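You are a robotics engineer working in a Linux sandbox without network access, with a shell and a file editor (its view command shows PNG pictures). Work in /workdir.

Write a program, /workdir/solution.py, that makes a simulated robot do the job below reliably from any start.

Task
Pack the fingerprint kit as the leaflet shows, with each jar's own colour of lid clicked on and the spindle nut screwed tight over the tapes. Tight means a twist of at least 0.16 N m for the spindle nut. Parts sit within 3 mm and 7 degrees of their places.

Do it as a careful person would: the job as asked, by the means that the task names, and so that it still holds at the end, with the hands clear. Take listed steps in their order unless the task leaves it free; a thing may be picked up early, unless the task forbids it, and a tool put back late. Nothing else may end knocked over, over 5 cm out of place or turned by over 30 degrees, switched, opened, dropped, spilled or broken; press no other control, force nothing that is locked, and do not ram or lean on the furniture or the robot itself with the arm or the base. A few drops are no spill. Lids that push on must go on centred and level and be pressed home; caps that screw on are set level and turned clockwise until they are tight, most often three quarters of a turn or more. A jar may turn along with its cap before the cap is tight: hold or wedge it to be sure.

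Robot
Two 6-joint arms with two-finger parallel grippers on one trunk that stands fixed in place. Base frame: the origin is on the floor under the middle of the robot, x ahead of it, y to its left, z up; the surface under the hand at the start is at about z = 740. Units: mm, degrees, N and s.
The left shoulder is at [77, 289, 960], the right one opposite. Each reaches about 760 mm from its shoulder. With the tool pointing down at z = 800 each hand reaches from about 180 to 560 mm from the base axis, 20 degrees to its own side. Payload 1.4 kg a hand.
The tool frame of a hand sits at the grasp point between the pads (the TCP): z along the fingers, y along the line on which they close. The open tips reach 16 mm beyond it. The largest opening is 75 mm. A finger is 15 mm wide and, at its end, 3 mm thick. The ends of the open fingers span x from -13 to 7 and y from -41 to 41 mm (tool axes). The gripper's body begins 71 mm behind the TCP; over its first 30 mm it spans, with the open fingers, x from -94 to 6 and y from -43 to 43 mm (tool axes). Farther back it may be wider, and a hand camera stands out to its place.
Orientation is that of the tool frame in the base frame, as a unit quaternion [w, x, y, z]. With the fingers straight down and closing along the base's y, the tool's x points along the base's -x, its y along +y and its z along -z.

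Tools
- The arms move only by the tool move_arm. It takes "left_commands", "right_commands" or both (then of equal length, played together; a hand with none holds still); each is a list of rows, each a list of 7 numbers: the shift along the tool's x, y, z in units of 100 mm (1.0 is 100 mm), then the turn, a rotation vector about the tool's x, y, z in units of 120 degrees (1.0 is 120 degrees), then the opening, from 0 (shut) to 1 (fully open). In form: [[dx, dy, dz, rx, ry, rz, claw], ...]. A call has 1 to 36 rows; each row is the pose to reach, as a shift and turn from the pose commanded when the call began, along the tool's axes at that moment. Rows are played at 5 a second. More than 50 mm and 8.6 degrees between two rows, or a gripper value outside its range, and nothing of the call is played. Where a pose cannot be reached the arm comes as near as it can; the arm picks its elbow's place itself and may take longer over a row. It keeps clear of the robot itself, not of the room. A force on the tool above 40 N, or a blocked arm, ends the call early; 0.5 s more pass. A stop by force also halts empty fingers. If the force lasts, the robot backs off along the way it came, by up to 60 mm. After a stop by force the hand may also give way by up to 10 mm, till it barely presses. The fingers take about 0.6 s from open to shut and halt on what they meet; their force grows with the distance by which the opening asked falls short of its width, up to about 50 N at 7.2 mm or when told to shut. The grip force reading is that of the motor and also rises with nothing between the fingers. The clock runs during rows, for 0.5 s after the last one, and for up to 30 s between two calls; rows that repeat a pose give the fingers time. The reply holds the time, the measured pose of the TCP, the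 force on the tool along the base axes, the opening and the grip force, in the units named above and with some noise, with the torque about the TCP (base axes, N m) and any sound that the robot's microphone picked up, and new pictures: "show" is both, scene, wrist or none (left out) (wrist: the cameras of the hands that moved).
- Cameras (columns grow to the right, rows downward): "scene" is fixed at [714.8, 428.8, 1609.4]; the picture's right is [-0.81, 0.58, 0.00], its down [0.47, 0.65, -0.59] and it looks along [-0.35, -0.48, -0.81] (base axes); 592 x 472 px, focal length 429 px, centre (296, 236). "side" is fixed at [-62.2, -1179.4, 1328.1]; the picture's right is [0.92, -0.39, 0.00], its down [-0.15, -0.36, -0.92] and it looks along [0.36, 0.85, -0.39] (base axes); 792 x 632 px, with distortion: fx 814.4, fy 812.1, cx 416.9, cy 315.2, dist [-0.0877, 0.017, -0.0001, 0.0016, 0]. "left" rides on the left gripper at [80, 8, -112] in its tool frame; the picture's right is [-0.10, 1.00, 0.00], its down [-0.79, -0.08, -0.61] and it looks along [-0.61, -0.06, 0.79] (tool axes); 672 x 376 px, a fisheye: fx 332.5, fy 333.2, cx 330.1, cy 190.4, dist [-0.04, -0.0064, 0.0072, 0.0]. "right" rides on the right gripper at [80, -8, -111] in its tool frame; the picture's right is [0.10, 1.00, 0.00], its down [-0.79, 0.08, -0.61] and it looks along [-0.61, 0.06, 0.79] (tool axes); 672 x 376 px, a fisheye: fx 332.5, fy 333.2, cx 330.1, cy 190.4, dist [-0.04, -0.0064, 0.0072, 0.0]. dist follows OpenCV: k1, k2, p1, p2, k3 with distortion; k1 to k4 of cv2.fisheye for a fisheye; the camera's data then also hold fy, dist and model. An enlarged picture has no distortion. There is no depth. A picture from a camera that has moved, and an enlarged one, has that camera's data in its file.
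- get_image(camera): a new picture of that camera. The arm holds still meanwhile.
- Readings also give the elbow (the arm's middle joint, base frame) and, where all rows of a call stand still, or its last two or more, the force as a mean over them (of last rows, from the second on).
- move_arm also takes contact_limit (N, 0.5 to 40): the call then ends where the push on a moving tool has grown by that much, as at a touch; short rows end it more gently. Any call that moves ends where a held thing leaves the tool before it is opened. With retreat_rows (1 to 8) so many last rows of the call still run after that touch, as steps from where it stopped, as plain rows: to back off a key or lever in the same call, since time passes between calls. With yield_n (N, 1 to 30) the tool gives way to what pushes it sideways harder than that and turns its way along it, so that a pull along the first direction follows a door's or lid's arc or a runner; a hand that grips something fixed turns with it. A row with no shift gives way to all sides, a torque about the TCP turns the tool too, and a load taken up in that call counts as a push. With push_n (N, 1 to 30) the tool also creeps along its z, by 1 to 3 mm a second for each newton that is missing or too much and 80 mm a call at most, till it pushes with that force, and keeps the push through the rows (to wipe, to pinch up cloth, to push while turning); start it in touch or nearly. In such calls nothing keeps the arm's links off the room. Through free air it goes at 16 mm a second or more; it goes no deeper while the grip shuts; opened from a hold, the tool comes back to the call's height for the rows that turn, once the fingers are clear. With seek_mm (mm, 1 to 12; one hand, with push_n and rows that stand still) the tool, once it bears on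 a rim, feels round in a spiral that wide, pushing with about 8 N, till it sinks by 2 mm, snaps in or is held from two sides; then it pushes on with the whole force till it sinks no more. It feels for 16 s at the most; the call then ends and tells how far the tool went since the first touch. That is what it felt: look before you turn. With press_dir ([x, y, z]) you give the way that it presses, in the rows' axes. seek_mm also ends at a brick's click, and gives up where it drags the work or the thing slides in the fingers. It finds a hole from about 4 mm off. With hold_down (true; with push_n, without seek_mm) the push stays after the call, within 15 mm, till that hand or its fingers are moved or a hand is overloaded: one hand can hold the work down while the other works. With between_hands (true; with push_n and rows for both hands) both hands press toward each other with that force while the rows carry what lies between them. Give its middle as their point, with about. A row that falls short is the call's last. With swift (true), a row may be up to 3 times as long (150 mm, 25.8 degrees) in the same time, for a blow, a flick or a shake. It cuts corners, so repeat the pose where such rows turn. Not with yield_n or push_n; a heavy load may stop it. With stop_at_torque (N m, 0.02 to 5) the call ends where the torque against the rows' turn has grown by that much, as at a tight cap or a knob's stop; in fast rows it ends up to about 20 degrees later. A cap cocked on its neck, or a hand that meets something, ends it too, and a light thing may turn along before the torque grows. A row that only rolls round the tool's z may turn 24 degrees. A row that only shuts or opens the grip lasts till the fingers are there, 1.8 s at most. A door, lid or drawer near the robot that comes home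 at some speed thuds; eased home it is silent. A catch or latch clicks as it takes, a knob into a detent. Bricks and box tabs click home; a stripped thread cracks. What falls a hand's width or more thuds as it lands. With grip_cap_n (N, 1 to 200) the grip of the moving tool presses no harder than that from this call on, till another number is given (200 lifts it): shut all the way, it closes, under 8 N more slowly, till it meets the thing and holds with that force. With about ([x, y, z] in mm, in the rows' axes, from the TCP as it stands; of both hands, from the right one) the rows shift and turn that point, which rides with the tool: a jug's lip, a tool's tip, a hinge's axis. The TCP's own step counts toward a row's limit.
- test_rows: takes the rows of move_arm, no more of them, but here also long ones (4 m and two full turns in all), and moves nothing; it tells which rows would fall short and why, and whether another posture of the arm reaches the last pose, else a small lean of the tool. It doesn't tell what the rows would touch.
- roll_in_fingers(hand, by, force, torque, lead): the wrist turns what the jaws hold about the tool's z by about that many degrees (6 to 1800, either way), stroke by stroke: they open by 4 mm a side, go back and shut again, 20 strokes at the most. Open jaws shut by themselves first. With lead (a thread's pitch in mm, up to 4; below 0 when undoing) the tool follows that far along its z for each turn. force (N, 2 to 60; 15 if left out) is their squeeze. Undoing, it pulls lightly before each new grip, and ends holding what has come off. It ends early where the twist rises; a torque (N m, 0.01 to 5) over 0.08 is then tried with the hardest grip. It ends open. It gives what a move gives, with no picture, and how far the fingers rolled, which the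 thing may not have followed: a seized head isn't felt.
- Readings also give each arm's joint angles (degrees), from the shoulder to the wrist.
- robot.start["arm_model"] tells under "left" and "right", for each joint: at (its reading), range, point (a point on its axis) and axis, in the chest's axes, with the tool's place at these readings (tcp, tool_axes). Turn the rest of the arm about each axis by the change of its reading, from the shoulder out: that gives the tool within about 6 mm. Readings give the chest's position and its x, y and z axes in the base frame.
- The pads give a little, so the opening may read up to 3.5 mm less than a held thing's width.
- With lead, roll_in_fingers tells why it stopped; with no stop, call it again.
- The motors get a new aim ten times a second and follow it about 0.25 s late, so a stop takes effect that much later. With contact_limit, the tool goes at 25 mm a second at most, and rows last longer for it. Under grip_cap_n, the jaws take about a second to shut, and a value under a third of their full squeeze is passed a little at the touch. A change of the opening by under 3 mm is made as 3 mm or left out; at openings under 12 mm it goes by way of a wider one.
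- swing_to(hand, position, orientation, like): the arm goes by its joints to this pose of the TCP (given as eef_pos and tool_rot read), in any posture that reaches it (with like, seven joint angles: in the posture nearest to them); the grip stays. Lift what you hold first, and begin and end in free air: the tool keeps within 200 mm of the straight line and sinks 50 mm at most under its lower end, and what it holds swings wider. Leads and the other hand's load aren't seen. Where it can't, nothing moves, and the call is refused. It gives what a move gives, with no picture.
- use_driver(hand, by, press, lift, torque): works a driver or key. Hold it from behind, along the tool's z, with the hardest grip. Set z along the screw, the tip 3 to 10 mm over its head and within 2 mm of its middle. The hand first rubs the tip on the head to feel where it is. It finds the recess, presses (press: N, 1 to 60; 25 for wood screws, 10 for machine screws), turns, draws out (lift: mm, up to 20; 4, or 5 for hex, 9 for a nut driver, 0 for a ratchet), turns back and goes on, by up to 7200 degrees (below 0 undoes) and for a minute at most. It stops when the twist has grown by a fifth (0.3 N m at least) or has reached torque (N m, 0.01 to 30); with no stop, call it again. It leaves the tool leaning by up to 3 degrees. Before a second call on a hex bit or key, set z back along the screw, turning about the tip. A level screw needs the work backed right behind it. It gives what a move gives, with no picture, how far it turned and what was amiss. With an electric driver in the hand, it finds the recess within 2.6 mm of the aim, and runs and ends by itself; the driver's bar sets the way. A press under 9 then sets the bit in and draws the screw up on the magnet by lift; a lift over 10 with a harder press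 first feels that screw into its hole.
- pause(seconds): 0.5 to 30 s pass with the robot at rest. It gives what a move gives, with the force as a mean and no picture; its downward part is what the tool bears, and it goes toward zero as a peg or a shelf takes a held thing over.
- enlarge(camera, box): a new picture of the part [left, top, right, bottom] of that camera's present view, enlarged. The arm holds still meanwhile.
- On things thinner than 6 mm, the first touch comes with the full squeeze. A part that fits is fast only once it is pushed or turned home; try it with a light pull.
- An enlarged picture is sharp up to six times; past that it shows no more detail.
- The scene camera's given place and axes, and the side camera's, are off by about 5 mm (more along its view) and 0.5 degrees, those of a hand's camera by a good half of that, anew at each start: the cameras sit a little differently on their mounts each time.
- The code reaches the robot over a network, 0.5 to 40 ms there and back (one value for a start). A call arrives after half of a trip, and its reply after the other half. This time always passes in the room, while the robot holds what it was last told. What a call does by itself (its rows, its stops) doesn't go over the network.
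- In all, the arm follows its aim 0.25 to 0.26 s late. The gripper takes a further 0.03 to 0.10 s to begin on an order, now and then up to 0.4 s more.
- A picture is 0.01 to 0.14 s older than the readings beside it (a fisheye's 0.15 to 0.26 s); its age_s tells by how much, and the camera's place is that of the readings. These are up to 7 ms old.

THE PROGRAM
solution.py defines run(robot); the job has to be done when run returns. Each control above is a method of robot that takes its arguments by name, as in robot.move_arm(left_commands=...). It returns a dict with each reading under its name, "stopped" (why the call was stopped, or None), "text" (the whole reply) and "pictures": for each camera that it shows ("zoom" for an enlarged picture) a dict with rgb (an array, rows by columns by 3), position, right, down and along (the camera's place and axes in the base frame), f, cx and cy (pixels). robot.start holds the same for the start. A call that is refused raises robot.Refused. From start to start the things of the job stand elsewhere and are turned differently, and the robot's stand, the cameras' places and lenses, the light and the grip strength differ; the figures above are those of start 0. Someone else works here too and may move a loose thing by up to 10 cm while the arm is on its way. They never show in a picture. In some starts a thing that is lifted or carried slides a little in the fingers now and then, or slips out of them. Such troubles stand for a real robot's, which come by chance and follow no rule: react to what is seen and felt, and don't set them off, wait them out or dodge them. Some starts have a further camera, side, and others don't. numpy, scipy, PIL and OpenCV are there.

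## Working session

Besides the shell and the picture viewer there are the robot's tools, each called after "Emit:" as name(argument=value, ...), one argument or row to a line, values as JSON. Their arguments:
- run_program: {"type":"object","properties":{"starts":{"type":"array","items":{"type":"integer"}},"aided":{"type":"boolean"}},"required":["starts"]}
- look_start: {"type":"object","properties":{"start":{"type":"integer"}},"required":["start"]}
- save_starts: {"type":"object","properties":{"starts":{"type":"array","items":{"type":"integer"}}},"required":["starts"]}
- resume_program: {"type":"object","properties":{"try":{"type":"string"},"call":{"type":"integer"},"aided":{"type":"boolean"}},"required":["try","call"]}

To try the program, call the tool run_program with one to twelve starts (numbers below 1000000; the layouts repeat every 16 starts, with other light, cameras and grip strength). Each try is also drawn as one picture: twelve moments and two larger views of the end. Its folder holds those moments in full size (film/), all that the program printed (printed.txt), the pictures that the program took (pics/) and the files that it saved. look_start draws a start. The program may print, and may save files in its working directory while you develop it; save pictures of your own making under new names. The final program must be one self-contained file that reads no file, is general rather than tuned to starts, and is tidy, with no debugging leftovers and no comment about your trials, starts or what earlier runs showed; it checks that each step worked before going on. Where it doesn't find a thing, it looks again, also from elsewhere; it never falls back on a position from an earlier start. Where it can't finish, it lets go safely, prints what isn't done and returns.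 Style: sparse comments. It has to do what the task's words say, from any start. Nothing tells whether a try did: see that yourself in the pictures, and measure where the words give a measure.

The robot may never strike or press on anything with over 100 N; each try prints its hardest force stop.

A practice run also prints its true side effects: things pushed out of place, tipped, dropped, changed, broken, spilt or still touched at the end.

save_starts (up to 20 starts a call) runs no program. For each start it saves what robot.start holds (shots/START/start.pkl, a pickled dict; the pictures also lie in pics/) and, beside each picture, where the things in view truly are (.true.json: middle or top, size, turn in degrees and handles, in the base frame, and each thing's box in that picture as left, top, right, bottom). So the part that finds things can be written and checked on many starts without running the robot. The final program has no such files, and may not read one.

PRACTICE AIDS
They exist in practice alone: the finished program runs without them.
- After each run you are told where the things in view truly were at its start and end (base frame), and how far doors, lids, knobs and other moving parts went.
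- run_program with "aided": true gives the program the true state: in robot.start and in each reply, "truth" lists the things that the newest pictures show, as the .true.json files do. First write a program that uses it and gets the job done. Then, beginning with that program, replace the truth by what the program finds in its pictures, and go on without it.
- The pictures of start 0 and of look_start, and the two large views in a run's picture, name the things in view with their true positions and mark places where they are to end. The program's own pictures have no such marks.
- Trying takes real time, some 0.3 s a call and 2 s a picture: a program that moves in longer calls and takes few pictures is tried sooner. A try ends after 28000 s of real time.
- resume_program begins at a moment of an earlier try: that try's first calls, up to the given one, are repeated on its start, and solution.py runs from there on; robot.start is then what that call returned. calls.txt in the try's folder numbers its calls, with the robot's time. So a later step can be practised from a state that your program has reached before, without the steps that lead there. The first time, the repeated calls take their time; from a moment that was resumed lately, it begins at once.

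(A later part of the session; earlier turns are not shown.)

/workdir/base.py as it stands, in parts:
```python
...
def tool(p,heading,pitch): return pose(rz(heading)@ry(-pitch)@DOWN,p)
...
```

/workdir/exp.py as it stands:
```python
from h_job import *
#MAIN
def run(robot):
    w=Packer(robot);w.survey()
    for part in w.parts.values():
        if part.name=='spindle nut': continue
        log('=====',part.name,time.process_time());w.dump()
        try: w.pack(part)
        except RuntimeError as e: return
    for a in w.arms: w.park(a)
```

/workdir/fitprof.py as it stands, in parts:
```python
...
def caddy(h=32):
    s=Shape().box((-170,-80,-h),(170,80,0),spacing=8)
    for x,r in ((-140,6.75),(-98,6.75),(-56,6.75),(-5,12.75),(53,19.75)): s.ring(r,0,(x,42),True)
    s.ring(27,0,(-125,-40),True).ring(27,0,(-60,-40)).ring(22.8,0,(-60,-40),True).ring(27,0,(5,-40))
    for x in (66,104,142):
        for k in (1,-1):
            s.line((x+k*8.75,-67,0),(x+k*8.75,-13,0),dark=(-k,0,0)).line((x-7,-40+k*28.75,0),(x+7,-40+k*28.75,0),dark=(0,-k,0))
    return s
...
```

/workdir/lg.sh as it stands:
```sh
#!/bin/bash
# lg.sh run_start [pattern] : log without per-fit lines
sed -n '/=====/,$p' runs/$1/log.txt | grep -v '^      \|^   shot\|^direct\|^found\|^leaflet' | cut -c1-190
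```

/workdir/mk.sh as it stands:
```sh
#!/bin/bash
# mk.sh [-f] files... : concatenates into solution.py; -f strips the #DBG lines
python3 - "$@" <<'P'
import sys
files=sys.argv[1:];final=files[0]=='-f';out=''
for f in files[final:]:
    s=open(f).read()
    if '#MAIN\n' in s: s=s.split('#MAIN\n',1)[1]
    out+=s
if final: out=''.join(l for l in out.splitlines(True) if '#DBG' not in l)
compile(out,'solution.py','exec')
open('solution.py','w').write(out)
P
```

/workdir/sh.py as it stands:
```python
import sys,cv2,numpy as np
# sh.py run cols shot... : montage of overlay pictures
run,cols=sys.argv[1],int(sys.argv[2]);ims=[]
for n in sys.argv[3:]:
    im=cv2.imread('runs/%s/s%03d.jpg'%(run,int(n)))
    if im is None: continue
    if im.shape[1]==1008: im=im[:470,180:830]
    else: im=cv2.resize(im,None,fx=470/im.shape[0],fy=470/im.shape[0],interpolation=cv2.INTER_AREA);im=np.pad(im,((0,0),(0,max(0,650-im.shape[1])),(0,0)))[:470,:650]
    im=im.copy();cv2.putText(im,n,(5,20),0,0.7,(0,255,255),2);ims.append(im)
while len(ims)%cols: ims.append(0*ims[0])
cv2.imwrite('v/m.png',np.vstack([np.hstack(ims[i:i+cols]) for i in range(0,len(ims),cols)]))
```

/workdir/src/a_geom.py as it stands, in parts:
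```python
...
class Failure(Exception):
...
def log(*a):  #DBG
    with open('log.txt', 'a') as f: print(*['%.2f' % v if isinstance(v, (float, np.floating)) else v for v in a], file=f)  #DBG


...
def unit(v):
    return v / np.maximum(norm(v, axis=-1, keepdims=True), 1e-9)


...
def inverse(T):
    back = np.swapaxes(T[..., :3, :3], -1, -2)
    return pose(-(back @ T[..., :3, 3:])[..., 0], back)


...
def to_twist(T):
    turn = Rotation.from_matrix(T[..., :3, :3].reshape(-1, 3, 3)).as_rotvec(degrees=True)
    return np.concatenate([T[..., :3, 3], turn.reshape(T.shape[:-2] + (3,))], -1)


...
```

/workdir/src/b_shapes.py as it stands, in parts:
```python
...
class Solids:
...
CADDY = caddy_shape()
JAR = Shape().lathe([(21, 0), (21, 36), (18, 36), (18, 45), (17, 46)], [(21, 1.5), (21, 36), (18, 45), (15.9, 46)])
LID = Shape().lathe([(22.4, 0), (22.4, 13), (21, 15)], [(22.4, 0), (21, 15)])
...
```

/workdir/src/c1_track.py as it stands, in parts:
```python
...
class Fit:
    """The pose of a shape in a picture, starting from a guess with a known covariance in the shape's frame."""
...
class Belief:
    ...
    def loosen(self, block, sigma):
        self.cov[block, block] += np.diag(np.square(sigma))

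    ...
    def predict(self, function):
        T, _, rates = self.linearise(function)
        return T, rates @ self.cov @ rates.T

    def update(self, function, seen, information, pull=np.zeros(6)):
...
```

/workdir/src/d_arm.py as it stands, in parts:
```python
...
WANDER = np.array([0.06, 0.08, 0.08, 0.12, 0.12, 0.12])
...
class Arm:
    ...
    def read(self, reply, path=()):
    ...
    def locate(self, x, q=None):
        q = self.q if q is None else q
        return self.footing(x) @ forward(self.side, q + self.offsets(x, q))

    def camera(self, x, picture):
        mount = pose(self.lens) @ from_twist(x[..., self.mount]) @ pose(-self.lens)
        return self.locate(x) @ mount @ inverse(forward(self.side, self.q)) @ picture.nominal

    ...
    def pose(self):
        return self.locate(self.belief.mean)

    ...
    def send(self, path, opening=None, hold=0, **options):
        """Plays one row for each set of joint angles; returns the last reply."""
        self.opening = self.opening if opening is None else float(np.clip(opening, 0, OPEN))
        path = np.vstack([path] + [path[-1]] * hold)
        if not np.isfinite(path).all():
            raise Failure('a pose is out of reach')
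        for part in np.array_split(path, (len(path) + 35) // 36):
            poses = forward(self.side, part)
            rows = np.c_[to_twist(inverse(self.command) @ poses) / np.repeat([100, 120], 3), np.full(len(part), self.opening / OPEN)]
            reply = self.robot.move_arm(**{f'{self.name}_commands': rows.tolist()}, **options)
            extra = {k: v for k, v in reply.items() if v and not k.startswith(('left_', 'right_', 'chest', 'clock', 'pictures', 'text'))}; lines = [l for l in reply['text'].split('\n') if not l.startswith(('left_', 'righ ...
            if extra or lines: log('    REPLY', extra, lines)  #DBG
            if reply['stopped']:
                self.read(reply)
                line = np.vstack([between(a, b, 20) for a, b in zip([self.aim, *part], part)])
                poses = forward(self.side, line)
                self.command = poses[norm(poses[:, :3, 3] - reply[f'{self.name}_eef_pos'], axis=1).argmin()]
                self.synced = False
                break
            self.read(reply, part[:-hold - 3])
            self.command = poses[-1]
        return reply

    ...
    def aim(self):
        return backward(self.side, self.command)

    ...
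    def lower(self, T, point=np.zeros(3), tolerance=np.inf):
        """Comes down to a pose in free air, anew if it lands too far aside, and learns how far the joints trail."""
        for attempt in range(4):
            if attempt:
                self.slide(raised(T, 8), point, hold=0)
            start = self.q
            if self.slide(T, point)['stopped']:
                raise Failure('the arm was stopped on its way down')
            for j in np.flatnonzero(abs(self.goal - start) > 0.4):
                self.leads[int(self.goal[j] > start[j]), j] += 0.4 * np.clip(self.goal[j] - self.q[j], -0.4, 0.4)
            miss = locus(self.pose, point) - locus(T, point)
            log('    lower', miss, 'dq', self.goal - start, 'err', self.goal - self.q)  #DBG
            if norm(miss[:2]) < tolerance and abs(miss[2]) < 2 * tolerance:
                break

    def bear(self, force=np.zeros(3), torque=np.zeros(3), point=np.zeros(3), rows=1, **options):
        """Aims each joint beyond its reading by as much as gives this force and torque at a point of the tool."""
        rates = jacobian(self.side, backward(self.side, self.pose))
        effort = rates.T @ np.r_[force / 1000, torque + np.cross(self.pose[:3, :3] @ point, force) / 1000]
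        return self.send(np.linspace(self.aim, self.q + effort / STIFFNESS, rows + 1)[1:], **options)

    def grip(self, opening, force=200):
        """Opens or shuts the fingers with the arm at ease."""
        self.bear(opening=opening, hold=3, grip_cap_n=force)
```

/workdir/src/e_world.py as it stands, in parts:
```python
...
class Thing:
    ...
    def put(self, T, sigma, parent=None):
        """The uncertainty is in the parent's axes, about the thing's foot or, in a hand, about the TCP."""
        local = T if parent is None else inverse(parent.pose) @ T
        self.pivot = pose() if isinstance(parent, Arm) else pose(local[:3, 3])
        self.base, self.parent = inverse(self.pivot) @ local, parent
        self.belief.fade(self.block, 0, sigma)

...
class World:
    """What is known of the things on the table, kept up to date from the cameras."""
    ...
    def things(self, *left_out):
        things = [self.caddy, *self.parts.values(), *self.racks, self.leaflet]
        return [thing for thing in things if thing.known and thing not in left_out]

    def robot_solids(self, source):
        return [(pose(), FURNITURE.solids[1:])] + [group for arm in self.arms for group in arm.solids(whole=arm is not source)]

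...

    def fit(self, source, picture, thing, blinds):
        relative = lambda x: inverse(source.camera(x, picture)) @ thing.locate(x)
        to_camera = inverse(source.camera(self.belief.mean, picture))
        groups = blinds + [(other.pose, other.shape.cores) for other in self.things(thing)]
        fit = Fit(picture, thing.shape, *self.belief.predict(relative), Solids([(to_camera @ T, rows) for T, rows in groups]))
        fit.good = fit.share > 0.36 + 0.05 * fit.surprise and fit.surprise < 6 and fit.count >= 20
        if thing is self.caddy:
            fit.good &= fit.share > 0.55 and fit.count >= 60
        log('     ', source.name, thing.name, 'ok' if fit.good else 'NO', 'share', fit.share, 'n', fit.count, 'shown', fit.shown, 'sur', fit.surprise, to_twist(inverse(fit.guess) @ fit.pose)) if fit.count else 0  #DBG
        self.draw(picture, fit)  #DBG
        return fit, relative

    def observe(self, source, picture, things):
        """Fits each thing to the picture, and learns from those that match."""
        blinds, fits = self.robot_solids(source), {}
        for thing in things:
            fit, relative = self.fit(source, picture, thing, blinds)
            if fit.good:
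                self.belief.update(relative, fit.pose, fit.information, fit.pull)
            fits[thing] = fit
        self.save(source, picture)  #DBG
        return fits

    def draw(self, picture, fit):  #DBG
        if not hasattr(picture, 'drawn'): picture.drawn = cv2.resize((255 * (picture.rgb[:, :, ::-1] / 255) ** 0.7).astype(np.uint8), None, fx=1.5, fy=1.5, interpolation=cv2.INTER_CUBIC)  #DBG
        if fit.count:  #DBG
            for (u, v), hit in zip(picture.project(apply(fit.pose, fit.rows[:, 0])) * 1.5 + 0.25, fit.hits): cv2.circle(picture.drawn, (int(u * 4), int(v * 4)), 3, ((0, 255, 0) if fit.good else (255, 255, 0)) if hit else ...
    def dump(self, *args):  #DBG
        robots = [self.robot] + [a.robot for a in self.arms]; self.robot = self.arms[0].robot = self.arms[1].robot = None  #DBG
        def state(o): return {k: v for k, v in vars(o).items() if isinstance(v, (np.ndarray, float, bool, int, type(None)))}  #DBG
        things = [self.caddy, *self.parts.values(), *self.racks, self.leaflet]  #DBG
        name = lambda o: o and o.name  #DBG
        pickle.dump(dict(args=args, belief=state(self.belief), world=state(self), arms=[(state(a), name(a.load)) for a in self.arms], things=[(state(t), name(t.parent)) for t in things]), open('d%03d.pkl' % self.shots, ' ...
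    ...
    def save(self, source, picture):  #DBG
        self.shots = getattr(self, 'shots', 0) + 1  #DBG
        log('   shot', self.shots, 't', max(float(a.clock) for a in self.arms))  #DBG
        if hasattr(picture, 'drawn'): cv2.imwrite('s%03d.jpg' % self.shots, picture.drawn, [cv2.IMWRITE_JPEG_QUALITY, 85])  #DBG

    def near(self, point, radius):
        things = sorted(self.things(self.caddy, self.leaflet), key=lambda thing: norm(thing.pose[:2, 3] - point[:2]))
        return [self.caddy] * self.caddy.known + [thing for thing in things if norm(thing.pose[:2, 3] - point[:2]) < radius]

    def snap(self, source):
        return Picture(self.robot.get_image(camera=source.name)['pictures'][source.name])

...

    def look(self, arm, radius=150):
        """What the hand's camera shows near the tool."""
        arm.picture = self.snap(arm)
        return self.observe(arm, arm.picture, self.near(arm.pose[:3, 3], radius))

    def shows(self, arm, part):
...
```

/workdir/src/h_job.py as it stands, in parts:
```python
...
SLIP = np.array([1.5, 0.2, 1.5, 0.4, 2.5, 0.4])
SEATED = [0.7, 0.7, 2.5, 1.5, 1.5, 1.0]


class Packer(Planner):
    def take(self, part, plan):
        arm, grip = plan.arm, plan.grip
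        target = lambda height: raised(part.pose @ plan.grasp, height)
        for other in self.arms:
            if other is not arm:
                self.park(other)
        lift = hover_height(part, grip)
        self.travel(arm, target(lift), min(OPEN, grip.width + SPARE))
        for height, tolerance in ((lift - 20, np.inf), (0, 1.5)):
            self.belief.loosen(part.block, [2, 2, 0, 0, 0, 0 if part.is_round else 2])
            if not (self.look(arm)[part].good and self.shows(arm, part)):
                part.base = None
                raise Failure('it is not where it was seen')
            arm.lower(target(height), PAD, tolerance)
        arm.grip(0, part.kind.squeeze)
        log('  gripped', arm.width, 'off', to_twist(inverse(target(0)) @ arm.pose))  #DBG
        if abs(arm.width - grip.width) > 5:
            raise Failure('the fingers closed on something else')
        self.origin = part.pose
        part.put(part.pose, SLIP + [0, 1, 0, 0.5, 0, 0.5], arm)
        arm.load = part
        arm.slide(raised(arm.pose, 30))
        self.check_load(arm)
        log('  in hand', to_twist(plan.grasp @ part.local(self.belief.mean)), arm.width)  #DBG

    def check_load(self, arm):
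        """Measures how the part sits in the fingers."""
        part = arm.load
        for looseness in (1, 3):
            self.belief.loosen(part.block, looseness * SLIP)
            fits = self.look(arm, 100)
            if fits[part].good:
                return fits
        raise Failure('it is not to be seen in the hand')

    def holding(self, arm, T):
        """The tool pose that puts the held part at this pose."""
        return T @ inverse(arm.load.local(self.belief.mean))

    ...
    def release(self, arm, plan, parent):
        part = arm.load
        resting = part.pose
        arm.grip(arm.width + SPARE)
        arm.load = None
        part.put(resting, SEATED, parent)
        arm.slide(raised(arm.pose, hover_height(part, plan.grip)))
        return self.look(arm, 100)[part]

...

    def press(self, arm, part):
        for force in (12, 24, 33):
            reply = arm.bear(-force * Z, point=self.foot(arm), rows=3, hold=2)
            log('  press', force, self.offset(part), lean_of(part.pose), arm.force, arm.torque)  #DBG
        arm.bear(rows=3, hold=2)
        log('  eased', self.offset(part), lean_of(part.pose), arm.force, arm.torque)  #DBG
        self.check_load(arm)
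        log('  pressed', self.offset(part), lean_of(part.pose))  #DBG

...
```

View /workdir/v/m.png

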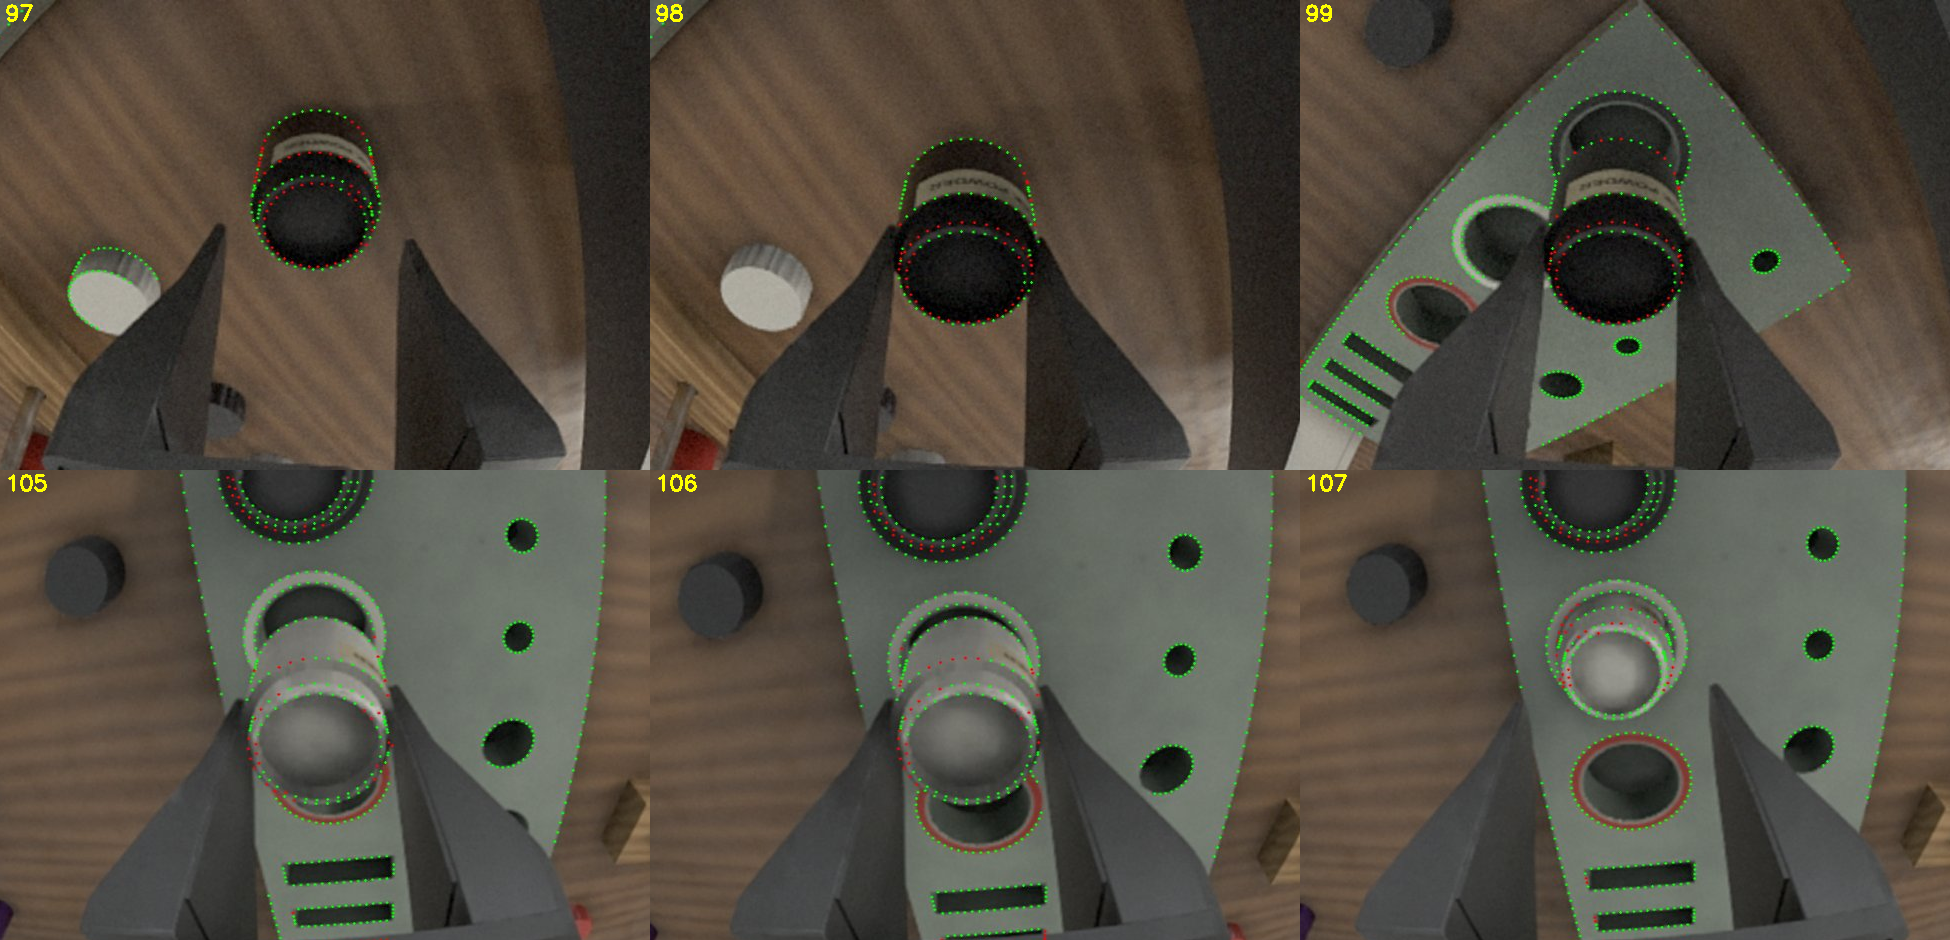

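```bash
cd /workdir && python3 - <<'E'
s=open('src/b_shapes.py').read()
s=s.replace("[(21, 1.5), (21, 36), (18, 45), (15.9, 46)])","[(21, 1.5), (21, 23), (21, 35.7), (18, 45), (15.9, 46)])")
open('src/b_shapes.py','w').write(s)

s=open('src/d_arm.py').read()
s=s.replace("('left_', 'right_', 'chest', 'clock', 'pictures', 'text')","('left', 'right', 'chest', 'clock', 'pictures', 'text')").replace("not l.startswith(('left_', 'right_', 'chest', 'clock'))","not l.startswith(('left', 'right', 'chest', 'clock'))")
s=s.replace('''        """Opens or shuts the fingers with the arm at ease."""
        self.bear(opening=opening, hold=3, grip_cap_n=force)''','''        self.send(self.aim[None], opening, hold=2, grip_cap_n=force)''')
s=s.replace("0.4 * np.clip(self.goal[j] - self.q[j], -0.4, 0.4)","0.2 * np.clip(self.goal[j] - self.q[j], -0.3, 0.3)")
open('src/d_arm.py','w').write(s)

s=open('src/e_world.py').read()
a=s.index("    def fit(self");b=s.index("    def draw(self")
s=s[:a]+'''    def fit(self, source, picture, thing, blinds):
        relative = lambda x: inverse(source.camera(x, picture)) @ thing.locate(x)
        to_camera = inverse(source.camera(self.belief.mean, picture))
        groups = blinds + [(other.pose, other.shape.cores) for other in self.things(thing)]
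        fit = Fit(picture, thing.shape, *self.belief.predict(relative), Solids([(to_camera @ T, rows) for T, rows in groups]))
        share, count = (0.55, 60) if thing is self.caddy else (0.36, 20)
        fit.good = fit.share > share + 0.03 * fit.surprise and fit.count >= count and fit.surprise < 9
        log('     ', source.name, thing.name, 'ok' if fit.good else 'NO', 'share', fit.share, 'n', fit.count, 'shown', fit.shown, 'sur', fit.surprise, to_twist(inverse(fit.guess) @ fit.pose)) if fit.count else 0  #DBG
        return fit, relative

    def observe(self, source, picture, things, doubts={}):
        """Fits each thing to the picture and learns from it; one in doubt may have shifted, if it then fits better."""
        blinds, fits = self.robot_solids(source), {}
        for thing in things:
            fit, relative = self.fit(source, picture, thing, blinds)
            for block, sigma in doubts.get(thing, ()):
                if fit.share < 0.8 or fit.surprise > 4:
                    cov = self.belief.cov.copy()
                    self.belief.loosen(block, sigma)
                    other, _ = self.fit(source, picture, thing, blinds)
                    if other.good and other.share - 0.04 * other.surprise > fit.share - 0.04 * fit.surprise + 0.05:
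                        fit = other
                    else:
                        self.belief.cov = cov
            if fit.good:
                self.belief.update(relative, fit.pose, fit.information, fit.pull)
            fits[thing] = fit
            self.draw(picture, fit)  #DBG
        self.save(source, picture)  #DBG
        return fits

'''+s[b:]
s=s.replace('''    def look(self, arm, radius=150):
        """What the hand's camera shows near the tool."""
        arm.picture = self.snap(arm)
        return self.observe(arm, arm.picture, self.near(arm.pose[:3, 3], radius))
''','''    def look(self, arm, part, doubts):
        """What the hand's camera shows near the tool."""
        arm.picture = self.snap(arm)
        doubts = {part: [(part.block, sigma) for sigma in doubts],
                  self.caddy: [(arm.wander, 4 * WANDER), (self.caddy.block, [6, 6, 0, 0, 0, 2])]}
        return self.observe(arm, arm.picture, self.near(arm.pose[:3, 3], 130), doubts)
''')
open('src/e_world.py','w').write(s)

s=open('src/h_job.py').read()
s=s.replace("""            self.belief.loosen(part.block, [2, 2, 0, 0, 0, 0 if part.is_round else 2])
            if not (self.look(arm)[part].good""","""            if not (self.look(arm, part, [[5, 5, 0, 0, 0, 0 if part.is_round else 5]])[part].good""")
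s=s.replace("""        part.put(part.pose, SLIP + [0, 1, 0, 0.5, 0, 0.5], arm)
""","""        part.put(arm.pose @ centred(inverse(arm.pose) @ part.pose, part), [1, 0.4, 0.7, 0.7, 0.7, 0.7], arm)
""")
s=s.replace('''class Packer(''','''def centred(T, part):
    """A part's pose in the tool's frame, once the fingers have squared it up between them."""
    up = unit(T[:3, 2] * [1, 0, 1])
    side = unit(T[:3, 1] - up * (up @ T[:3, 1])) if part.is_round else max(Y, -Y, np.cross(up, Y), np.cross(Y, up), key=lambda v: v @ T[:3, 1])
    return pose(T[:3, 3] * [1, 0, 1], np.c_[np.cross(side, up), side, up])


class Packer(''')
a=s.index("        for looseness in (1, 3)");b=s.index("    def holding(")
s=s[:a]+'''        self.belief.loosen(part.block, 0.12 * SLIP)
        fits = self.look(arm, part, [SLIP, 3 * SLIP])
        if not fits[part].good:
            raise Failure('it is not to be seen in the hand')
        return fits

'''+s[b:]
s=s.replace("return self.look(arm, 100)[part]","return self.look(arm, part, [[2, 2, 8, 3, 3, 0]])[part]")
s=s.replace("SEATED = [0.7, 0.7, 2.5, 1.5, 1.5, 1.0]","SEATED = [0.7, 0.7, 1.5, 1.0, 1.0, 1.0]")
s=s.replace("""    def press(self, arm, part):
""","""    def press(self, arm, part):
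        rest = arm.aim
""").replace("arm.bear(rows=3, hold=2)","arm.send(np.linspace(arm.aim, rest, 4)[1:], hold=2)")
open('src/h_job.py','w').write(s)
E
./mk.sh src/[a-h]*.py exp.py
```

```text
(no output)
```

Emit:
run_program(
  starts=[0,1],
)

```text
start 0: the program ran to its end; ended at 648 s after 360 calls; force stops 0; side effects: none; picture: runs/020_start0/film.png
truly, at the start (base frame, mm): kit caddy middle [383.0, -36.0, 788.0], turned 5.0 degrees; powder jar middle [244.0, 143.0, 763.0], turned -52.0 degrees; powder jar middle [378.0, 354.0, 763.0], turned -165.0 degrees; powder jar middle [554.0, 276.0, 763.0], turned 99.0 degrees; powder brush middle [454.0, 245.0, 813.0], turned -94.0 degrees; powder brush middle [447.0, 141.0, 813.0], turned -94.0 degrees; magnetic wand middle [451.0, 193.0, 797.0], turned -94.0 degrees; card pack middle [407.0, -379.0, 781.0], turned -120.0 degrees; card pack middle [383.0, -421.0, 781.0], turned -120.0 degrees; ink box middle [431.0, -337.0, 781.0], turned -120.0 degrees; ultraviolet torch middle [553.0, -347.0, 783.0], turned 137.0 degrees; brass loupe middle [547.0, -223.0, 762.0], turned -136.0 degrees; lifting tape roll middle [271.0, -316.0, 752.0], turned 0.0 degrees; lifting tape roll middle [232.0, -424.0, 752.0], turned -110.0 degrees; jar lid middle [370.0, 265.0, 747.0], turned 87.0 degrees; jar lid middle [360.0, 162.0, 747.0], turned -32.0 degrees
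truly, at the end (base frame, mm): kit caddy middle [383.0, -36.0, 788.0], turned 5.0 degrees; powder jar middle [262.0, -87.0, 775.0], turned -30.0 degrees; powder jar middle [326.0, -81.0, 775.0], turned 75.0 degrees; powder jar middle [391.0, -74.0, 775.0], turned 62.0 degrees; powder brush middle [282.0, -3.0, 819.0], turned -137.0 degrees; powder brush middle [240.0, -7.0, 819.0], turned -132.0 degrees; magnetic wand middle [324.0, 0.0, 803.0], turned -131.0 degrees; card pack middle [453.0, -70.0, 785.0], turned 6.0 degrees; card pack middle [491.0, -66.0, 785.0], turned 5.0 degrees; ink box middle [529.0, -63.0, 785.0], turned -175.0 degrees; ultraviolet torch middle [374.0, 6.0, 795.0], turned -146.0 degrees; brass loupe middle [432.0, 11.0, 774.0], turned -137.0 degrees; lifting tape roll middle [504.0, 16.0, 810.0], turned -79.0 degrees; lifting tape roll middle [504.0, 15.0, 786.0], turned 99.0 degrees; jar lid middle [262.0, -87.0, 796.0], turned -22.0 degrees; jar lid middle [326.0, -81.0, 796.0], turned -51.0 degrees

start 1: the program ran to its end; ended at 1171 s after 647 calls; force stops 0; side effects: fk brush1 is still touched; picture: runs/020_start1/film.png
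truly, at the start (base frame, mm): kit caddy middle [486.0, 30.0, 788.0], turned -174.0 degrees; powder jar middle [376.0, 467.0, 763.0], turned 107.0 degrees; powder jar middle [467.0, 210.0, 763.0], turned 123.0 degrees; powder jar middle [324.0, 242.0, 763.0], turned -171.0 degrees; powder brush middle [546.0, 406.0, 813.0], turned -94.0 degrees; powder brush middle [539.0, 302.0, 813.0], turned -94.0 degrees; magnetic wand middle [542.0, 354.0, 797.0], turned -94.0 degrees; card pack middle [633.0, -242.0, 781.0], turned -86.0 degrees; card pack middle [636.0, -290.0, 781.0], turned -86.0 degrees; ink box middle [630.0, -194.0, 781.0], turned -86.0 degrees; ultraviolet torch middle [445.0, -322.0, 783.0], turned 72.0 degrees; brass loupe middle [473.0, -153.0, 762.0], turned -148.0 degrees; lifting tape roll middle [517.0, -280.0, 752.0], turned 11.0 degrees; lifting tape roll middle [295.0, -235.0, 752.0], turned 72.0 degrees; jar lid middle [700.0, 295.0, 747.0], turned 161.0 degrees; jar lid middle [405.0, 326.0, 747.0], turned 49.0 degrees
truly, at the end (base frame, mm): kit caddy middle [486.0, 30.0, 788.0], turned -174.0 degrees; powder jar middle [606.0, 83.0, 775.0], turned 51.0 degrees; powder jar middle [540.0, 76.0, 775.0], turned 4.0 degrees; powder jar middle [476.0, 69.0, 775.0], turned 112.0 degrees; powder brush middle [546.0, 406.0, 813.0], turned -94.0 degrees; powder brush middle [590.0, 0.0, 869.0], turned -124.0 degrees; magnetic wand middle [542.0, 354.0, 797.0], turned -94.0 degrees; card pack middle [415.0, 62.0, 785.0], turned 7.0 degrees; card pack middle [378.0, 58.0, 785.0], turned 7.0 degrees; ink box middle [340.0, 54.0, 785.0], turned 7.0 degrees; ultraviolet torch middle [495.0, -12.0, 795.0], turned -150.0 degrees; brass loupe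 middle [438.0, -18.0, 774.0], turned -58.0 degrees; lifting tape roll middle [365.0, -24.0, 786.0], turned 22.0 degrees; lifting tape roll middle [295.0, -235.0, 752.0], turned 72.0 degrees; jar lid middle [606.0, 83.0, 796.0], turned 130.0 degrees; jar lid middle [540.0, 76.0, 796.0], turned 13.0 degrees
upper tape: it is not where it was seen
upper tape: it is not where it was seen
upper tape: it is not where it was seen
upper tape: it is not where it was seen
outer brush: it is not where it was seen
outer brush: it is not where it was seen
outer brush: it is not where it was seen
outer brush: it is not where it was seen
inner brush: the caddy is not where it was seen
```

```bash
cd /workdir
./lg.sh 020_start0 | grep -v "lower \|colour\|travel\|align\|bring" | cut -c1-150 | sed -n '16,200p'
```

```text
plan red jar 2.90 left Grip(width=42, tips=25, heading=None) pitch 10.00 heading -12.00 site None q [ 3.02 63.22 52.36 56.26 89.25 -6.01]
  gripped 41.00 off [-1.56  0.23 -0.35 -0.16 -0.11 -0.24]
  in hand [-0.67 -0.13 -0.59  0.04  0.2  -0.24] 41.00
  entered [ 0.39  0.15 12.24] 12 force [ 0.9 -0.2  1.1]
  down [ 0.7  -0.43 -0.33] force [ 0.1 -0.8  2.2]
  seated True [ 0.77 -0.59 -1.81] 0.64 caddy [380.32 -37.66 774.11]
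===== black lid 45.76
plan black lid 8.18 left Grip(width=44.8, tips=2.5, heading=None) pitch -5.00 heading 48.00 site None q [ -1.55  37.51 110.34  37.32  87.2   49.26]
  gripped 42.80 off [ 0.83 -0.11  0.09 -0.23 -0.33  0.76]
  in hand [-0.46  0.35  0.48 -0.    0.53  0.76] 42.80
  entered [ 0.19 -0.51  3.49] 2 force [-1.  -0.1  2.1]
  press 12 [ 0.34 -0.71 -0.94] 0.41 [-4.5  8.2  4.8] [0.04 0.02 0.04]
    REPLY {'heard': 'snap'} ['heard: snap']
  press 24 [-0.01  0.52 -4.52] 0.48 [ 1.4 -3.6 20.7] [ 0.03 -0.16 -0.04]
  press 33 [-1.11  2.85 -8.24] 0.86 [ 2.1 -4.6 29.5] [ 0.   -0.11 -0.04]
  eased [-0.11  0.36 -2.01] 0.39 [  4.2 -10.    0.9] [0.05 0.03 0.03]
  pressed [ 0.17  0.67 -1.19] 0.53
  seated True [ 0.06  0.82 -0.7 ] 0.18 caddy [380.32 -37.66 774.08]
===== white lid 48.51
plan white lid 8.61 left Grip(width=44.8, tips=2.5, heading=None) pitch -0.00 heading -72.00 site None q [ 29.39  37.85 108.19  35.89  90.59 -39.98]
  gripped 42.80 off [-0.31 -0.17  0.35 -0.26  0.08 -0.33]
  in hand [-0.69  0.63 -0.02  0.31  0.48 -0.3 ] 42.80
  entered [ 0.18 -0.37  2.3 ] 2 force [ 0.2 -0.7  1.8]
  press 12 [-1.5  -0.55 -1.62] 0.48 [-2.9  3.2  8.2] [-0.01 -0.05 -0.01]
    REPLY {'heard': 'snap'} ['heard: snap']
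  press 24 [-2.76  0.52 -5.61] 0.68 [ 1.9 -0.6 23.3] [ 0.02 -0.09 -0.01]
  press 33 [ -4.43   2.05 -10.87] 1.27 [ 0.6  0.9 29.7] [-0.15 -0.3   0.01]
  eased [ 0.07 -1.47 -0.37] 0.41 [-6.1  8.8 -0.6] [ 0.03 -0.05  0.02]
  pressed [ 0.51 -0.39  1.13] 0.25
  seated True [-0.43  0.58 -0.77] 0.54 caddy [380.34 -37.62 774.06]
===== red lid 50.80
plan red lid 9.91 left Grip(width=44.8, tips=2.5, heading=None) pitch 20.00 heading -48.00 site None q [ 19.24  66.37  52.09  45.23  81.18 -24.52]
  gripped 43.20 off [ 1.68 -0.63  1.95  0.09  0.05  0.08]
  in hand [-0.08 -0.32  2.2   0.01 -0.42  0.07] 43.20
  entered [ 0.62 -0.03  6.9 ] 2 force [ 0.3 -1.2 11.3]
  press 12 [0.7  0.84 6.18] 0.16 [-4.9  4.9 11.5] [-0.04 -0.24  0.02]
    REPLY {'heard': 'snap'} ['heard: snap']
  press 24 [-1.83  4.68 -4.3 ] 1.06 [-1.4  0.6 12.8] [0.   0.06 0.01]
  press 33 [ -4.52   8.03 -13.2 ] 2.20 [ 1.2 -1.4 27. ] [-0.16 -0.01  0.02]
  eased [-0.43  1.6  -2.07] 0.40 [ 2.6 -2.5  0.5] [-0.01  0.07 -0.05]
  pressed [-0.87  0.77 -1.59] 0.26
  seated True [-0.93  1.23 -1.23] 0.47 caddy [380.34 -37.63 774.03]
===== white cards 53.93
plan white cards 0.87 right Grip(width=16, tips=42, heading=90) pitch -10.00 heading -30.32 site None q [-16.21  42.54  88.39  54.36  88.4   12.41]
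  gripped 15.70 off [ 0.6  -0.39  1.95 -0.04  0.28 -0.22]
  in hand [-0.45 -0.7   1.63  0.23 -0.08 -0.51] 15.70
  entered [ 0.22  0.16 12.27] 12 force [-3.2 -2.8  1.5]
  down [ 0.32  0.01 -0.83] force [-0.9 -0.1  2.1]
  seated True [ 0.96 -0.71 -2.1 ] 0.36 caddy [380.31 -37.7  774.03]
===== black cards 55.32
plan black cards 1.24 right Grip(width=16, tips=42, heading=90) pitch -0.00 heading -30.95 site None q [-22.37  31.34 104.56  39.01  89.87   6.9 ]
  gripped 15.70 off [ 0.99 -1.07  1.83  0.12  0.06  0.29]
  in hand [-0.76 -2.08  1.39  0.57  0.24 -0.  ] 15.70
  entered [-0.17  1.24 14.14] 12 force [-2.1  0.3  1.9]
  down [ 0.15  1.15 -0.09] force [-0.1  0.5  1.8]
  seated True [ 0.79  0.51 -2.45] 1.32 caddy [380.34 -37.66 774.03]
===== ink box 56.89
plan ink box 2.05 right Grip(width=16, tips=42, heading=90) pitch -5.00 heading -30.75 site None q [-9.6  40.91 89.69 48.73 87.7  19.49]
  gripped 15.50 off [ 1.05  0.19  1.44 -0.4   0.18 -0.44]
  in hand [-0.37 -0.52  0.62  0.8   0.24 -0.07] 15.50
  entered [-0.35  0.02 12.69] 12 force [-0.5 -1.2  2. ]
  down [-0.62  0.01 -1.16] force [-0.1  0.   2.7]
  seated True [-0.03  0.23 -2.81] 0.87 caddy [380.36 -37.65 774.03]
  gripped 52.70 off [ 0.54 -0.35  0.45 -0.32  0.19  0.03]
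  in hand [ 0.45 -2.18  1.16 -0.51  0.18  0.13] 52.70
  entered [-1.69 -2.18 45.77] 44 force [-0.1  0.8 -0.6]
  down [-6.36 -2.86 -2.54] force [3.3 6.7 5.5]
  seated True [ 0.5  -2.38 -0.04] 0.82 caddy [384.95 -36.77 774.03]
===== upper tape 60.77
plan upper tape 4.97 right Grip(width=54, tips=5, heading=None) pitch -10.00 heading 0.00 site None q [ -2.83  25.07 133.53  27.35  90.2   -4.86]
  gripped 53.50 off [ 0.55  0.16  1.1   0.35  0.25 -0.24]
  in hand [ 1.1   0.24  1.07  0.23 -0.25 -0.3 ] 53.50
  entered [-1.74 -0.38 21.69] 20 force [8.7 4.6 0.3]
  down [-4.05  1.28 -0.26] force [6.7 2.3 6.6]
  seated True [ 0.85 -1.83  0.08] 1.14 caddy [390.39 -41.53 774.03]
===== torch 63.36
plan torch 0.76 right Grip(width=28.8, tips=64, heading=None) pitch 5.00 heading -36.00 site None q [-7.15 59.5  49.64 61.37 92.13 26.47]
  gripped 28.10 off [-1.62  0.61  0.84 -0.16 -0.19  0.03]
  in hand [-4.17  1.89  1.23 -0.18  0.48  0.05] 28.10
  entered [ 0.03 -0.12 12.12] 12 force [-4.3 -4.3 -0.4]
  down [ 0.25 -0.11 -0.97] force [-0.7 -0.9  1.7]
  seated True [ 0.1   0.25 -1.52] 0.09 caddy [380.01 -36.6  774.02]
===== loupe 65.63
plan loupe 1.20 right Grip(width=32, tips=29, heading=None) pitch 5.00 heading 12.00 site None q [ 9.36 62.05 53.26 54.7  89.04 -4.68]
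  gripped 35.30 off [ 0.89  0.48  0.06  0.3  -0.06 -0.2 ]
  in hand [-0.58  0.44  0.25  0.38  0.37 -0.17] 35.30
  entered [-0.52 -0.56 11.2 ] 12 force [-1.5 -1.1  2.1]
  down [-0.68 -0.58 -1.73] force [-6.2 -3.9  3.3]
  seated True [ 0.25 -0.87 -1.88] 0.58 caddy [379.92 -37.42 774.01]
===== outer brush 68.78
plan outer brush 0.09 left Grip(width=24, tips=112, heading=None) pitch -0.00 heading -24.00 site None q [22.06 48.2  60.33 73.11 90.47  0.89]
  gripped 22.90 off [-1.61  0.59 -0.49  0.32 -0.51 -0.33]
  in hand [-4.75  1.98 -0.44  0.65  1.2  -0.28] 22.90
  entered [-0.31  0.55 11.66] 12 force [ 0.9 -0.1  2.3]
  down [-0.06  0.   -2.29] force [0.3 1.1 2.3]
  seated True [ 0.27 -0.57 -2.64] 0.53 caddy [380.1  -37.94 774.02]
===== inner brush 72.14
plan inner brush 0.05 left Grip(width=24, tips=112, heading=None) pitch -0.00 heading -12.00 site None q [ 8.42 43.27 68.97 69.45 90.84 -0.84]
  gripped 22.50 off [-0.92  0.08  0.96  0.02  0.01 -0.24]
  in hand [-3.01  0.3   0.99  0.1   0.89 -0.23] 22.50
  entered [ 0.24  1.19 11.87] 12 force [ 0.2 -0.8  1.8]
  down [ 0.28  0.28 -1.63] force [-0.9  1.8  1.7]
  seated True [ 0.59 -0.39 -2.02] 0.21 caddy [380.64 -38.54 774.  ]
===== wand 75.71
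plan wand 0.07 left Grip(width=15.8, tips=80, heading=None) pitch -5.00 heading -12.00 site None q [14.6  53.08 60.17 74.1  90.37  5.38]
  gripped 14.90 off [ 2.18 -0.06  3.14  0.03  0.4  -0.02]
  in hand [-0.03  0.36  1.2   0.55  0.91 -0.04] 14.90
  entered [-0.26 -0.29 11.48] 12 force [-0.3 -0.8  1.9]
  down [-0.   -0.34 -1.18] force [-0.1 -0.1  2. ]
  seated True [ 1.26 -0.72 -2.07] 0.27 caddy [379.4  -38.07 773.99]
```

```bash
cd /workdir && sed -n '/===== lower tape/,/===== torch/p' runs/020_start0/log.txt | cut -c1-140 | grep -v "jar\|lid\|cards\|ink\|colour" | head -70
```

```text
===== lower tape 58.48
direct 6.50
plan lower tape 6.50 right Grip(width=54, tips=5, heading=None) pitch -10.00 heading -60.00 site None q [-45.11  25.11 132.63  26.72  87.29 
  travel right [ 227.53 -426.49  809.7 ] via 809.70 800.00 short 4.06
      right lower tape ok share 0.96 n 142 shown 1.00 sur 3.30 [-1.93 -0.84  0.8  -0.18  0.27 -0.01]
      right upper tape ok share 0.89 n 109 shown 0.81 sur 3.36 [-0.67  0.56  0.52  0.09 -0.02  0.35]
   shot 93 t 410.00
    lower [-0.12 -0.19  0.77] dq [-0.29  3.1   2.06 -4.76  0.    0.  ] err [ 0.08  0.14 -0.11  0.06  0.    0.11]
      right lower tape ok share 0.93 n 138 shown 1.00 sur 1.97 [-0.53 -0.24  0.13 -0.07  0.09  0.01]
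      right upper tape ok share 0.95 n 119 shown 0.82 sur 3.60 [ 0.42 -0.02  0.4   0.12 -0.01 -0.21]
   shot 94 t 411.90
    lower [-1.61  0.39  0.14] dq [-0.13  5.73  1.39 -6.93  0.    0.  ] err [ 0.2   0.28 -0.44  0.31 -0.08  0.32]
    lower [-0.19  0.12  1.14] dq [ 0.11  1.3   0.57 -2.03  0.    0.  ] err [ 0.06 -0.18  0.32 -0.53  0.01  0.08]
  gripped 52.70 off [ 0.54 -0.35  0.45 -0.32  0.19  0.03]
      right lower tape ok share 0.91 n 115 shown 0.89 sur 2.45 [ 0.1  -1.61  0.87 -0.35  0.27  0.07]
      right upper tape ok share 0.97 n 123 shown 0.84 sur 1.48 [-0.52  0.5   0.62  0.12  0.05  0.03]
   shot 95 t 420.60
  in hand [ 0.45 -2.18  1.16 -0.51  0.18  0.13] 52.70
  bring 1 4.20 148.77 [  44.33   64.64   48.85   59.09   98.69 -106.6 ]
  travel right [500.98  14.41 883.7 ] via 814.14 360.00 short 2.00
      right caddy NO share 0.41 n 70 shown 0.19 sur 2.24 [ 0.9  -1.11  1.32 -0.13 -0.18  0.04]
      right caddy ok share 0.69 n 122 shown 0.19 sur 2.90 [ 8.07 -1.28  1.85  0.31 -1.02  0.32]
      right caddy ok share 0.74 n 134 shown 0.19 sur 1.40 [ 7.92 -1.14  1.56 -0.06 -0.13  0.05]
      right lower tape NO share 0.49 n 62 shown 0.86 sur 8.75 [ 0.68 -1.39  0.45 -0.13 -0.    0.01]
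      right lower tape ok share 0.96 n 121 shown 0.86 sur 2.54 [ 0.61 -1.94  0.1   0.02 -0.03  0.04]
   shot 96 t 432.30
  align [-9.92  1.81 91.26] 0.44 +- [0.18 0.22 0.27 0.24 0.25 0.82]
    lower [-2.57 -1.25 -2.34] dq [-0.8   1.75  2.69 -4.77  0.    0.  ] err [-0.08  0.43 -1.43  0.52  0.09  0.05]
      right caddy ok share 0.80 n 107 shown 0.17 sur 2.55 [ 1.35 -0.12  0.31  0.13 -0.11 -0.13]
      right caddy ok share 0.81 n 108 shown 0.17 sur 1.14 [ 1.38 -0.16  0.51  0.32 -0.04 -0.18]
      right lower tape ok share 0.94 n 120 shown 0.85 sur 2.27 [ 0.04 -0.24 -0.04 -0.01 -0.01  0.01]
   shot 97 t 434.70
  align [-3.93 -0.16 61.66] 0.93 +- [0.13 0.15 0.22 0.21 0.21 0.82]
    lower [-0.61  0.26  3.24] dq [-0.25 -0.38  2.36 -2.8   0.    0.  ] err [-0.1  -0.11  1.17 -1.06 -0.07 -0.12]
    lower [-1.07 -0.02 -0.67] dq [-0.09 -0.21  1.87 -1.85  0.    0.  ] err [-0.05 -0.27  0.36 -0.32  0.1   0.07]
  entered [-1.69 -2.18 45.77] 44 force [-0.1  0.8 -0.6]
  down [-6.36 -2.86 -2.54] force [3.3 6.7 5.5]
      right caddy NO share 0.53 n 121 shown 0.33 sur 3.73 [-3.25  2.5  -0.12  0.04  0.25  0.12]
      right caddy ok share 0.64 n 142 shown 0.33 sur 2.05 [-5.03  2.57 -0.05  0.16  0.62  0.1 ]
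      right caddy ok share 0.65 n 146 shown 0.33 sur 3.11 [-5.04  1.77  0.21  1.36  0.66 -0.13]
      right lower tape NO share 0.88 n 98 shown 0.58 sur 9.62 [-6.09  2.39  2.92 -0.05  1.49 -0.02]
      right lower tape ok share 0.88 n 98 shown 0.58 sur 3.32 [-6.29  2.57  3.28  0.21  1.93  0.01]
   shot 98 t 448.10
  seated True [ 0.5  -2.38 -0.04] 0.82 caddy [384.95 -36.77 774.03]
===== upper tape 60.77
direct 4.97
plan upper tape 4.97 right Grip(width=54, tips=5, heading=None) pitch -10.00 heading 0.00 site None q [ -2.83  25.07 133.53  27.35  90.2   -
  travel right [ 268.1  -316.45  809.76] via 884.76 540.00 short 2.00
      right caddy ok share 0.96 n 300 shown 0.48 sur 3.75 [-3.5  -0.73 -0.88 -0.    0.23  0.06]
      right upper tape ok share 0.93 n 139 shown 1.00 sur 3.15 [ 1.57  0.17 -0.15 -0.02 -0.12  0.13]
   shot 99 t 456.30
    lower [-1.98 -0.45 -0.43] dq [-0.18  3.51  1.18 -5.25  0.    0.  ] err [ 0.19  0.04 -0.28  0.    0.18  0.06]
      right caddy ok share 0.98 n 267 shown 0.40 sur 1.00 [-0.26 -0.05  0.02  0.05  0.06  0.04]
      right upper tape ok share 0.93 n 139 shown 1.00 sur 1.69 [ 0.23 -0.08  0.25 -0.04 -0.01  0.04]
   shot 100 t 458.20
    lower [-1.18 -0.34 -0.9 ] dq [ 0.04  5.48  1.19 -6.91  0.    0.  ] err [ 0.04 -0.28 -0.01 -0.    0.03  0.07]
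  gripped 53.50 off [ 0.55  0.16  1.1   0.35  0.25 -0.24]
      right caddy ok share 0.95 n 251 shown 0.40 sur 1.11 [-0.26  0.42  0.23  0.06  0.03  0.09]
      right upper tape ok share 0.93 n 126 shown 0.91 sur 0.62 [ 0.29  0.25  0.09  0.23 -0.   -0.02]
   shot 101 t 464.10
  in hand [ 1.1   0.24  1.07  0.23 -0.25 -0.3 ] 53.50
  bring 1 2.13 -79.50 [ 28.75  62.45  47.99  61.58  78.91 106.54]
  travel right [505.48  11.72 883.78] via 813.87 440.00 short 2.00
      right caddy NO share 0.60 n 193 shown 0.49 sur 8.38 [ 7.55 -1.7   2.1   0.3  -1.34  0.77]
      right caddy ok share 0.72 n 233 shown 0.49 sur 4.39 [ 7.91 -1.58  2.24  0.84 -1.16  0.83]
      right caddy ok share 0.86 n 280 shown 0.49 sur 1.55 [ 8.13 -1.58  2.16  0.06 -0.58  0.8 ]
      right upper tape NO share 0.26 n 35 shown 0.91 sur 0.36 [ 0.06 -0.    0.04 -0.02 -0.07 -0.  ]
      right upper tape ok share 0.93 n 128 shown 0.91 sur 6.44 [-0.19 -1.42 -0.07 -0.29  0.26  0.12]
      right upper tape ok share 0.93 n 128 shown 0.91 sur 2.22 [-0.25 -1.5   0.05 -0.28  0.28  0.13]
      right lower tape ok share 0.84 n 43 shown 0.35 sur 2.96 [-0.16  0.48  0.53  0.24  0.02 -0.07]
```

```bash
cd /workdir && grep -n -B7 "^FAILURE" runs/020_start1/log.txt | cut -c1-150 | awk 'NR<=18 || NR>=37 && NR<=54 || NR>=72'
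```

```text
870-  travel right [ 293.31 -235.62  810.09] via 885.09 800.00 short 2.00
871-      right caddy NO share 0.62 n 46 shown 0.15 sur 2.45 [-1.29 -0.02 -0.84 -0.07  0.   -0.13]
872-      right caddy ok share 0.82 n 64 shown 0.15 sur 3.90 [-3.   -4.59 -1.13 -0.3   0.52  0.38]
873-      right upper tape ok share 0.83 n 125 shown 1.00 sur 6.42 [-1.46 -2.79  2.92 -0.41  0.14 -0.13]
874-      right upper tape ok share 0.85 n 127 shown 1.00 sur 4.77 [-1.64 -2.89  3.18 -0.5   0.64 -0.48]
875-   shot 103 t 441.50
876-  colour -0.07
877:FAILURE upper tape it is not where it was seen
--
1234-  travel right [ 293.16 -236.14  809.99] via 809.99 800.00 short 12.21
1235-      right caddy ok share 0.69 n 65 shown 0.12 sur 1.72 [ 0.97  0.54 -2.21  0.1  -0.24 -0.05]
1236-      right caddy ok share 0.78 n 60 shown 0.12 sur 3.43 [-0.46 -3.13 -3.54 -0.2  -0.    0.11]
1237-      right caddy ok share 0.81 n 62 shown 0.12 sur 4.18 [-0.56 -3.27 -5.94  0.23 -0.76 -0.14]
1238-      right upper tape ok share 0.80 n 120 shown 1.00 sur 2.85 [ 0.71  0.92 -0.13  0.01 -0.02  0.09]
1239-   shot 133 t 525.10
1240-  colour 0.01
1241:FAILURE upper tape it is not where it was seen
--
2454-      left caddy NO share 0.90 n 38 shown 0.06 sur 0.82 [ 1.09  0.17 -0.27 -0.   -0.11 -0.07]
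2455-      left outer brush ok share 0.71 n 75 shown 0.63 sur 1.08 [-0.55 -0.56 -0.82 -0.03  0.12 -0.07]
2456-      left outer brush ok share 0.72 n 76 shown 0.63 sur 1.10 [-0.31 -0.45 -1.04  0.01  0.17  0.  ]
2457-      left wand ok share 0.93 n 37 shown 0.35 sur 2.30 [ 0.74  0.24 -0.36  0.05 -0.05 -0.  ]
2458-      left inner brush ok share 0.72 n 83 shown 0.65 sur 0.68 [ 0.03 -0.06  0.06 -0.03  0.    0.03]
2459-   shot 235 t 847.10
2460-  colour -0.10
2461:FAILURE outer brush it is not where it was seen
--
2815-direct 8.45
2816-plan outer brush 8.45 left Grip(width=24, tips=112, heading=None) pitch 45.00 heading -0.00 site None q [ -0.86  19.71 115.49  -3.87  88.26   0.1
2817-  travel left [530.46 302.   925.29] via 925.29 800.00 short 18.00
2818-      left caddy ok share 0.90 n 189 shown 0.32 sur 1.34 [-0.16 -0.62 -0.78 -0.04 -0.08  0.1 ]
2819-      left inner brush ok share 0.71 n 37 shown 0.31 sur 2.48 [-0.34  0.17 -0.26 -0.09  0.05  0.04]
2820-      left wand ok share 0.96 n 43 shown 0.39 sur 1.03 [ 0.23  0.   -0.01  0.01 -0.02 -0.04]
2821-   shot 265 t 924.40
2822:FAILURE outer brush it is not where it was seen
--
--
3942-   shot 357 t 1164.10
3943-  in hand [-1.31  1.67  1.96  0.72  0.72 -0.05] 23.10
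3944-  bring 1 3.72 -29.78 [29.49 49.46 62.88 23.12 87.88  1.49]
3945-  travel left [580.34  -0.68 925.77] via 1000.23 360.00 short 2.00
3946-      left inner brush ok share 0.71 n 89 shown 0.73 sur 2.53 [ 0.17  1.32 -0.08  0.59 -0.09  0.  ]
3947-      left inner brush ok share 0.81 n 103 shown 0.73 sur 2.14 [ 0.15  1.03 -0.29  0.28  0.21  0.06]
3948-   shot 358 t 1170.60
3949:FAILURE inner brush the caddy is not where it was seen
```

```bash
cd /workdir && python3 sh.py 020_start0 3 96 98 102; cp v/m.png v/m0.png; python3 sh.py 020_start1 3 103 265 358; python3 -c "
import cv2,numpy as np
cv2.imwrite('v/m.png',cv2.resize(np.vstack([cv2.imread('v/m0.png'),cv2.imread('v/m.png')]),None,fx=.8,fy=.8,interpolation=cv2.INTER_AREA))"
```

```text
(no output)
```

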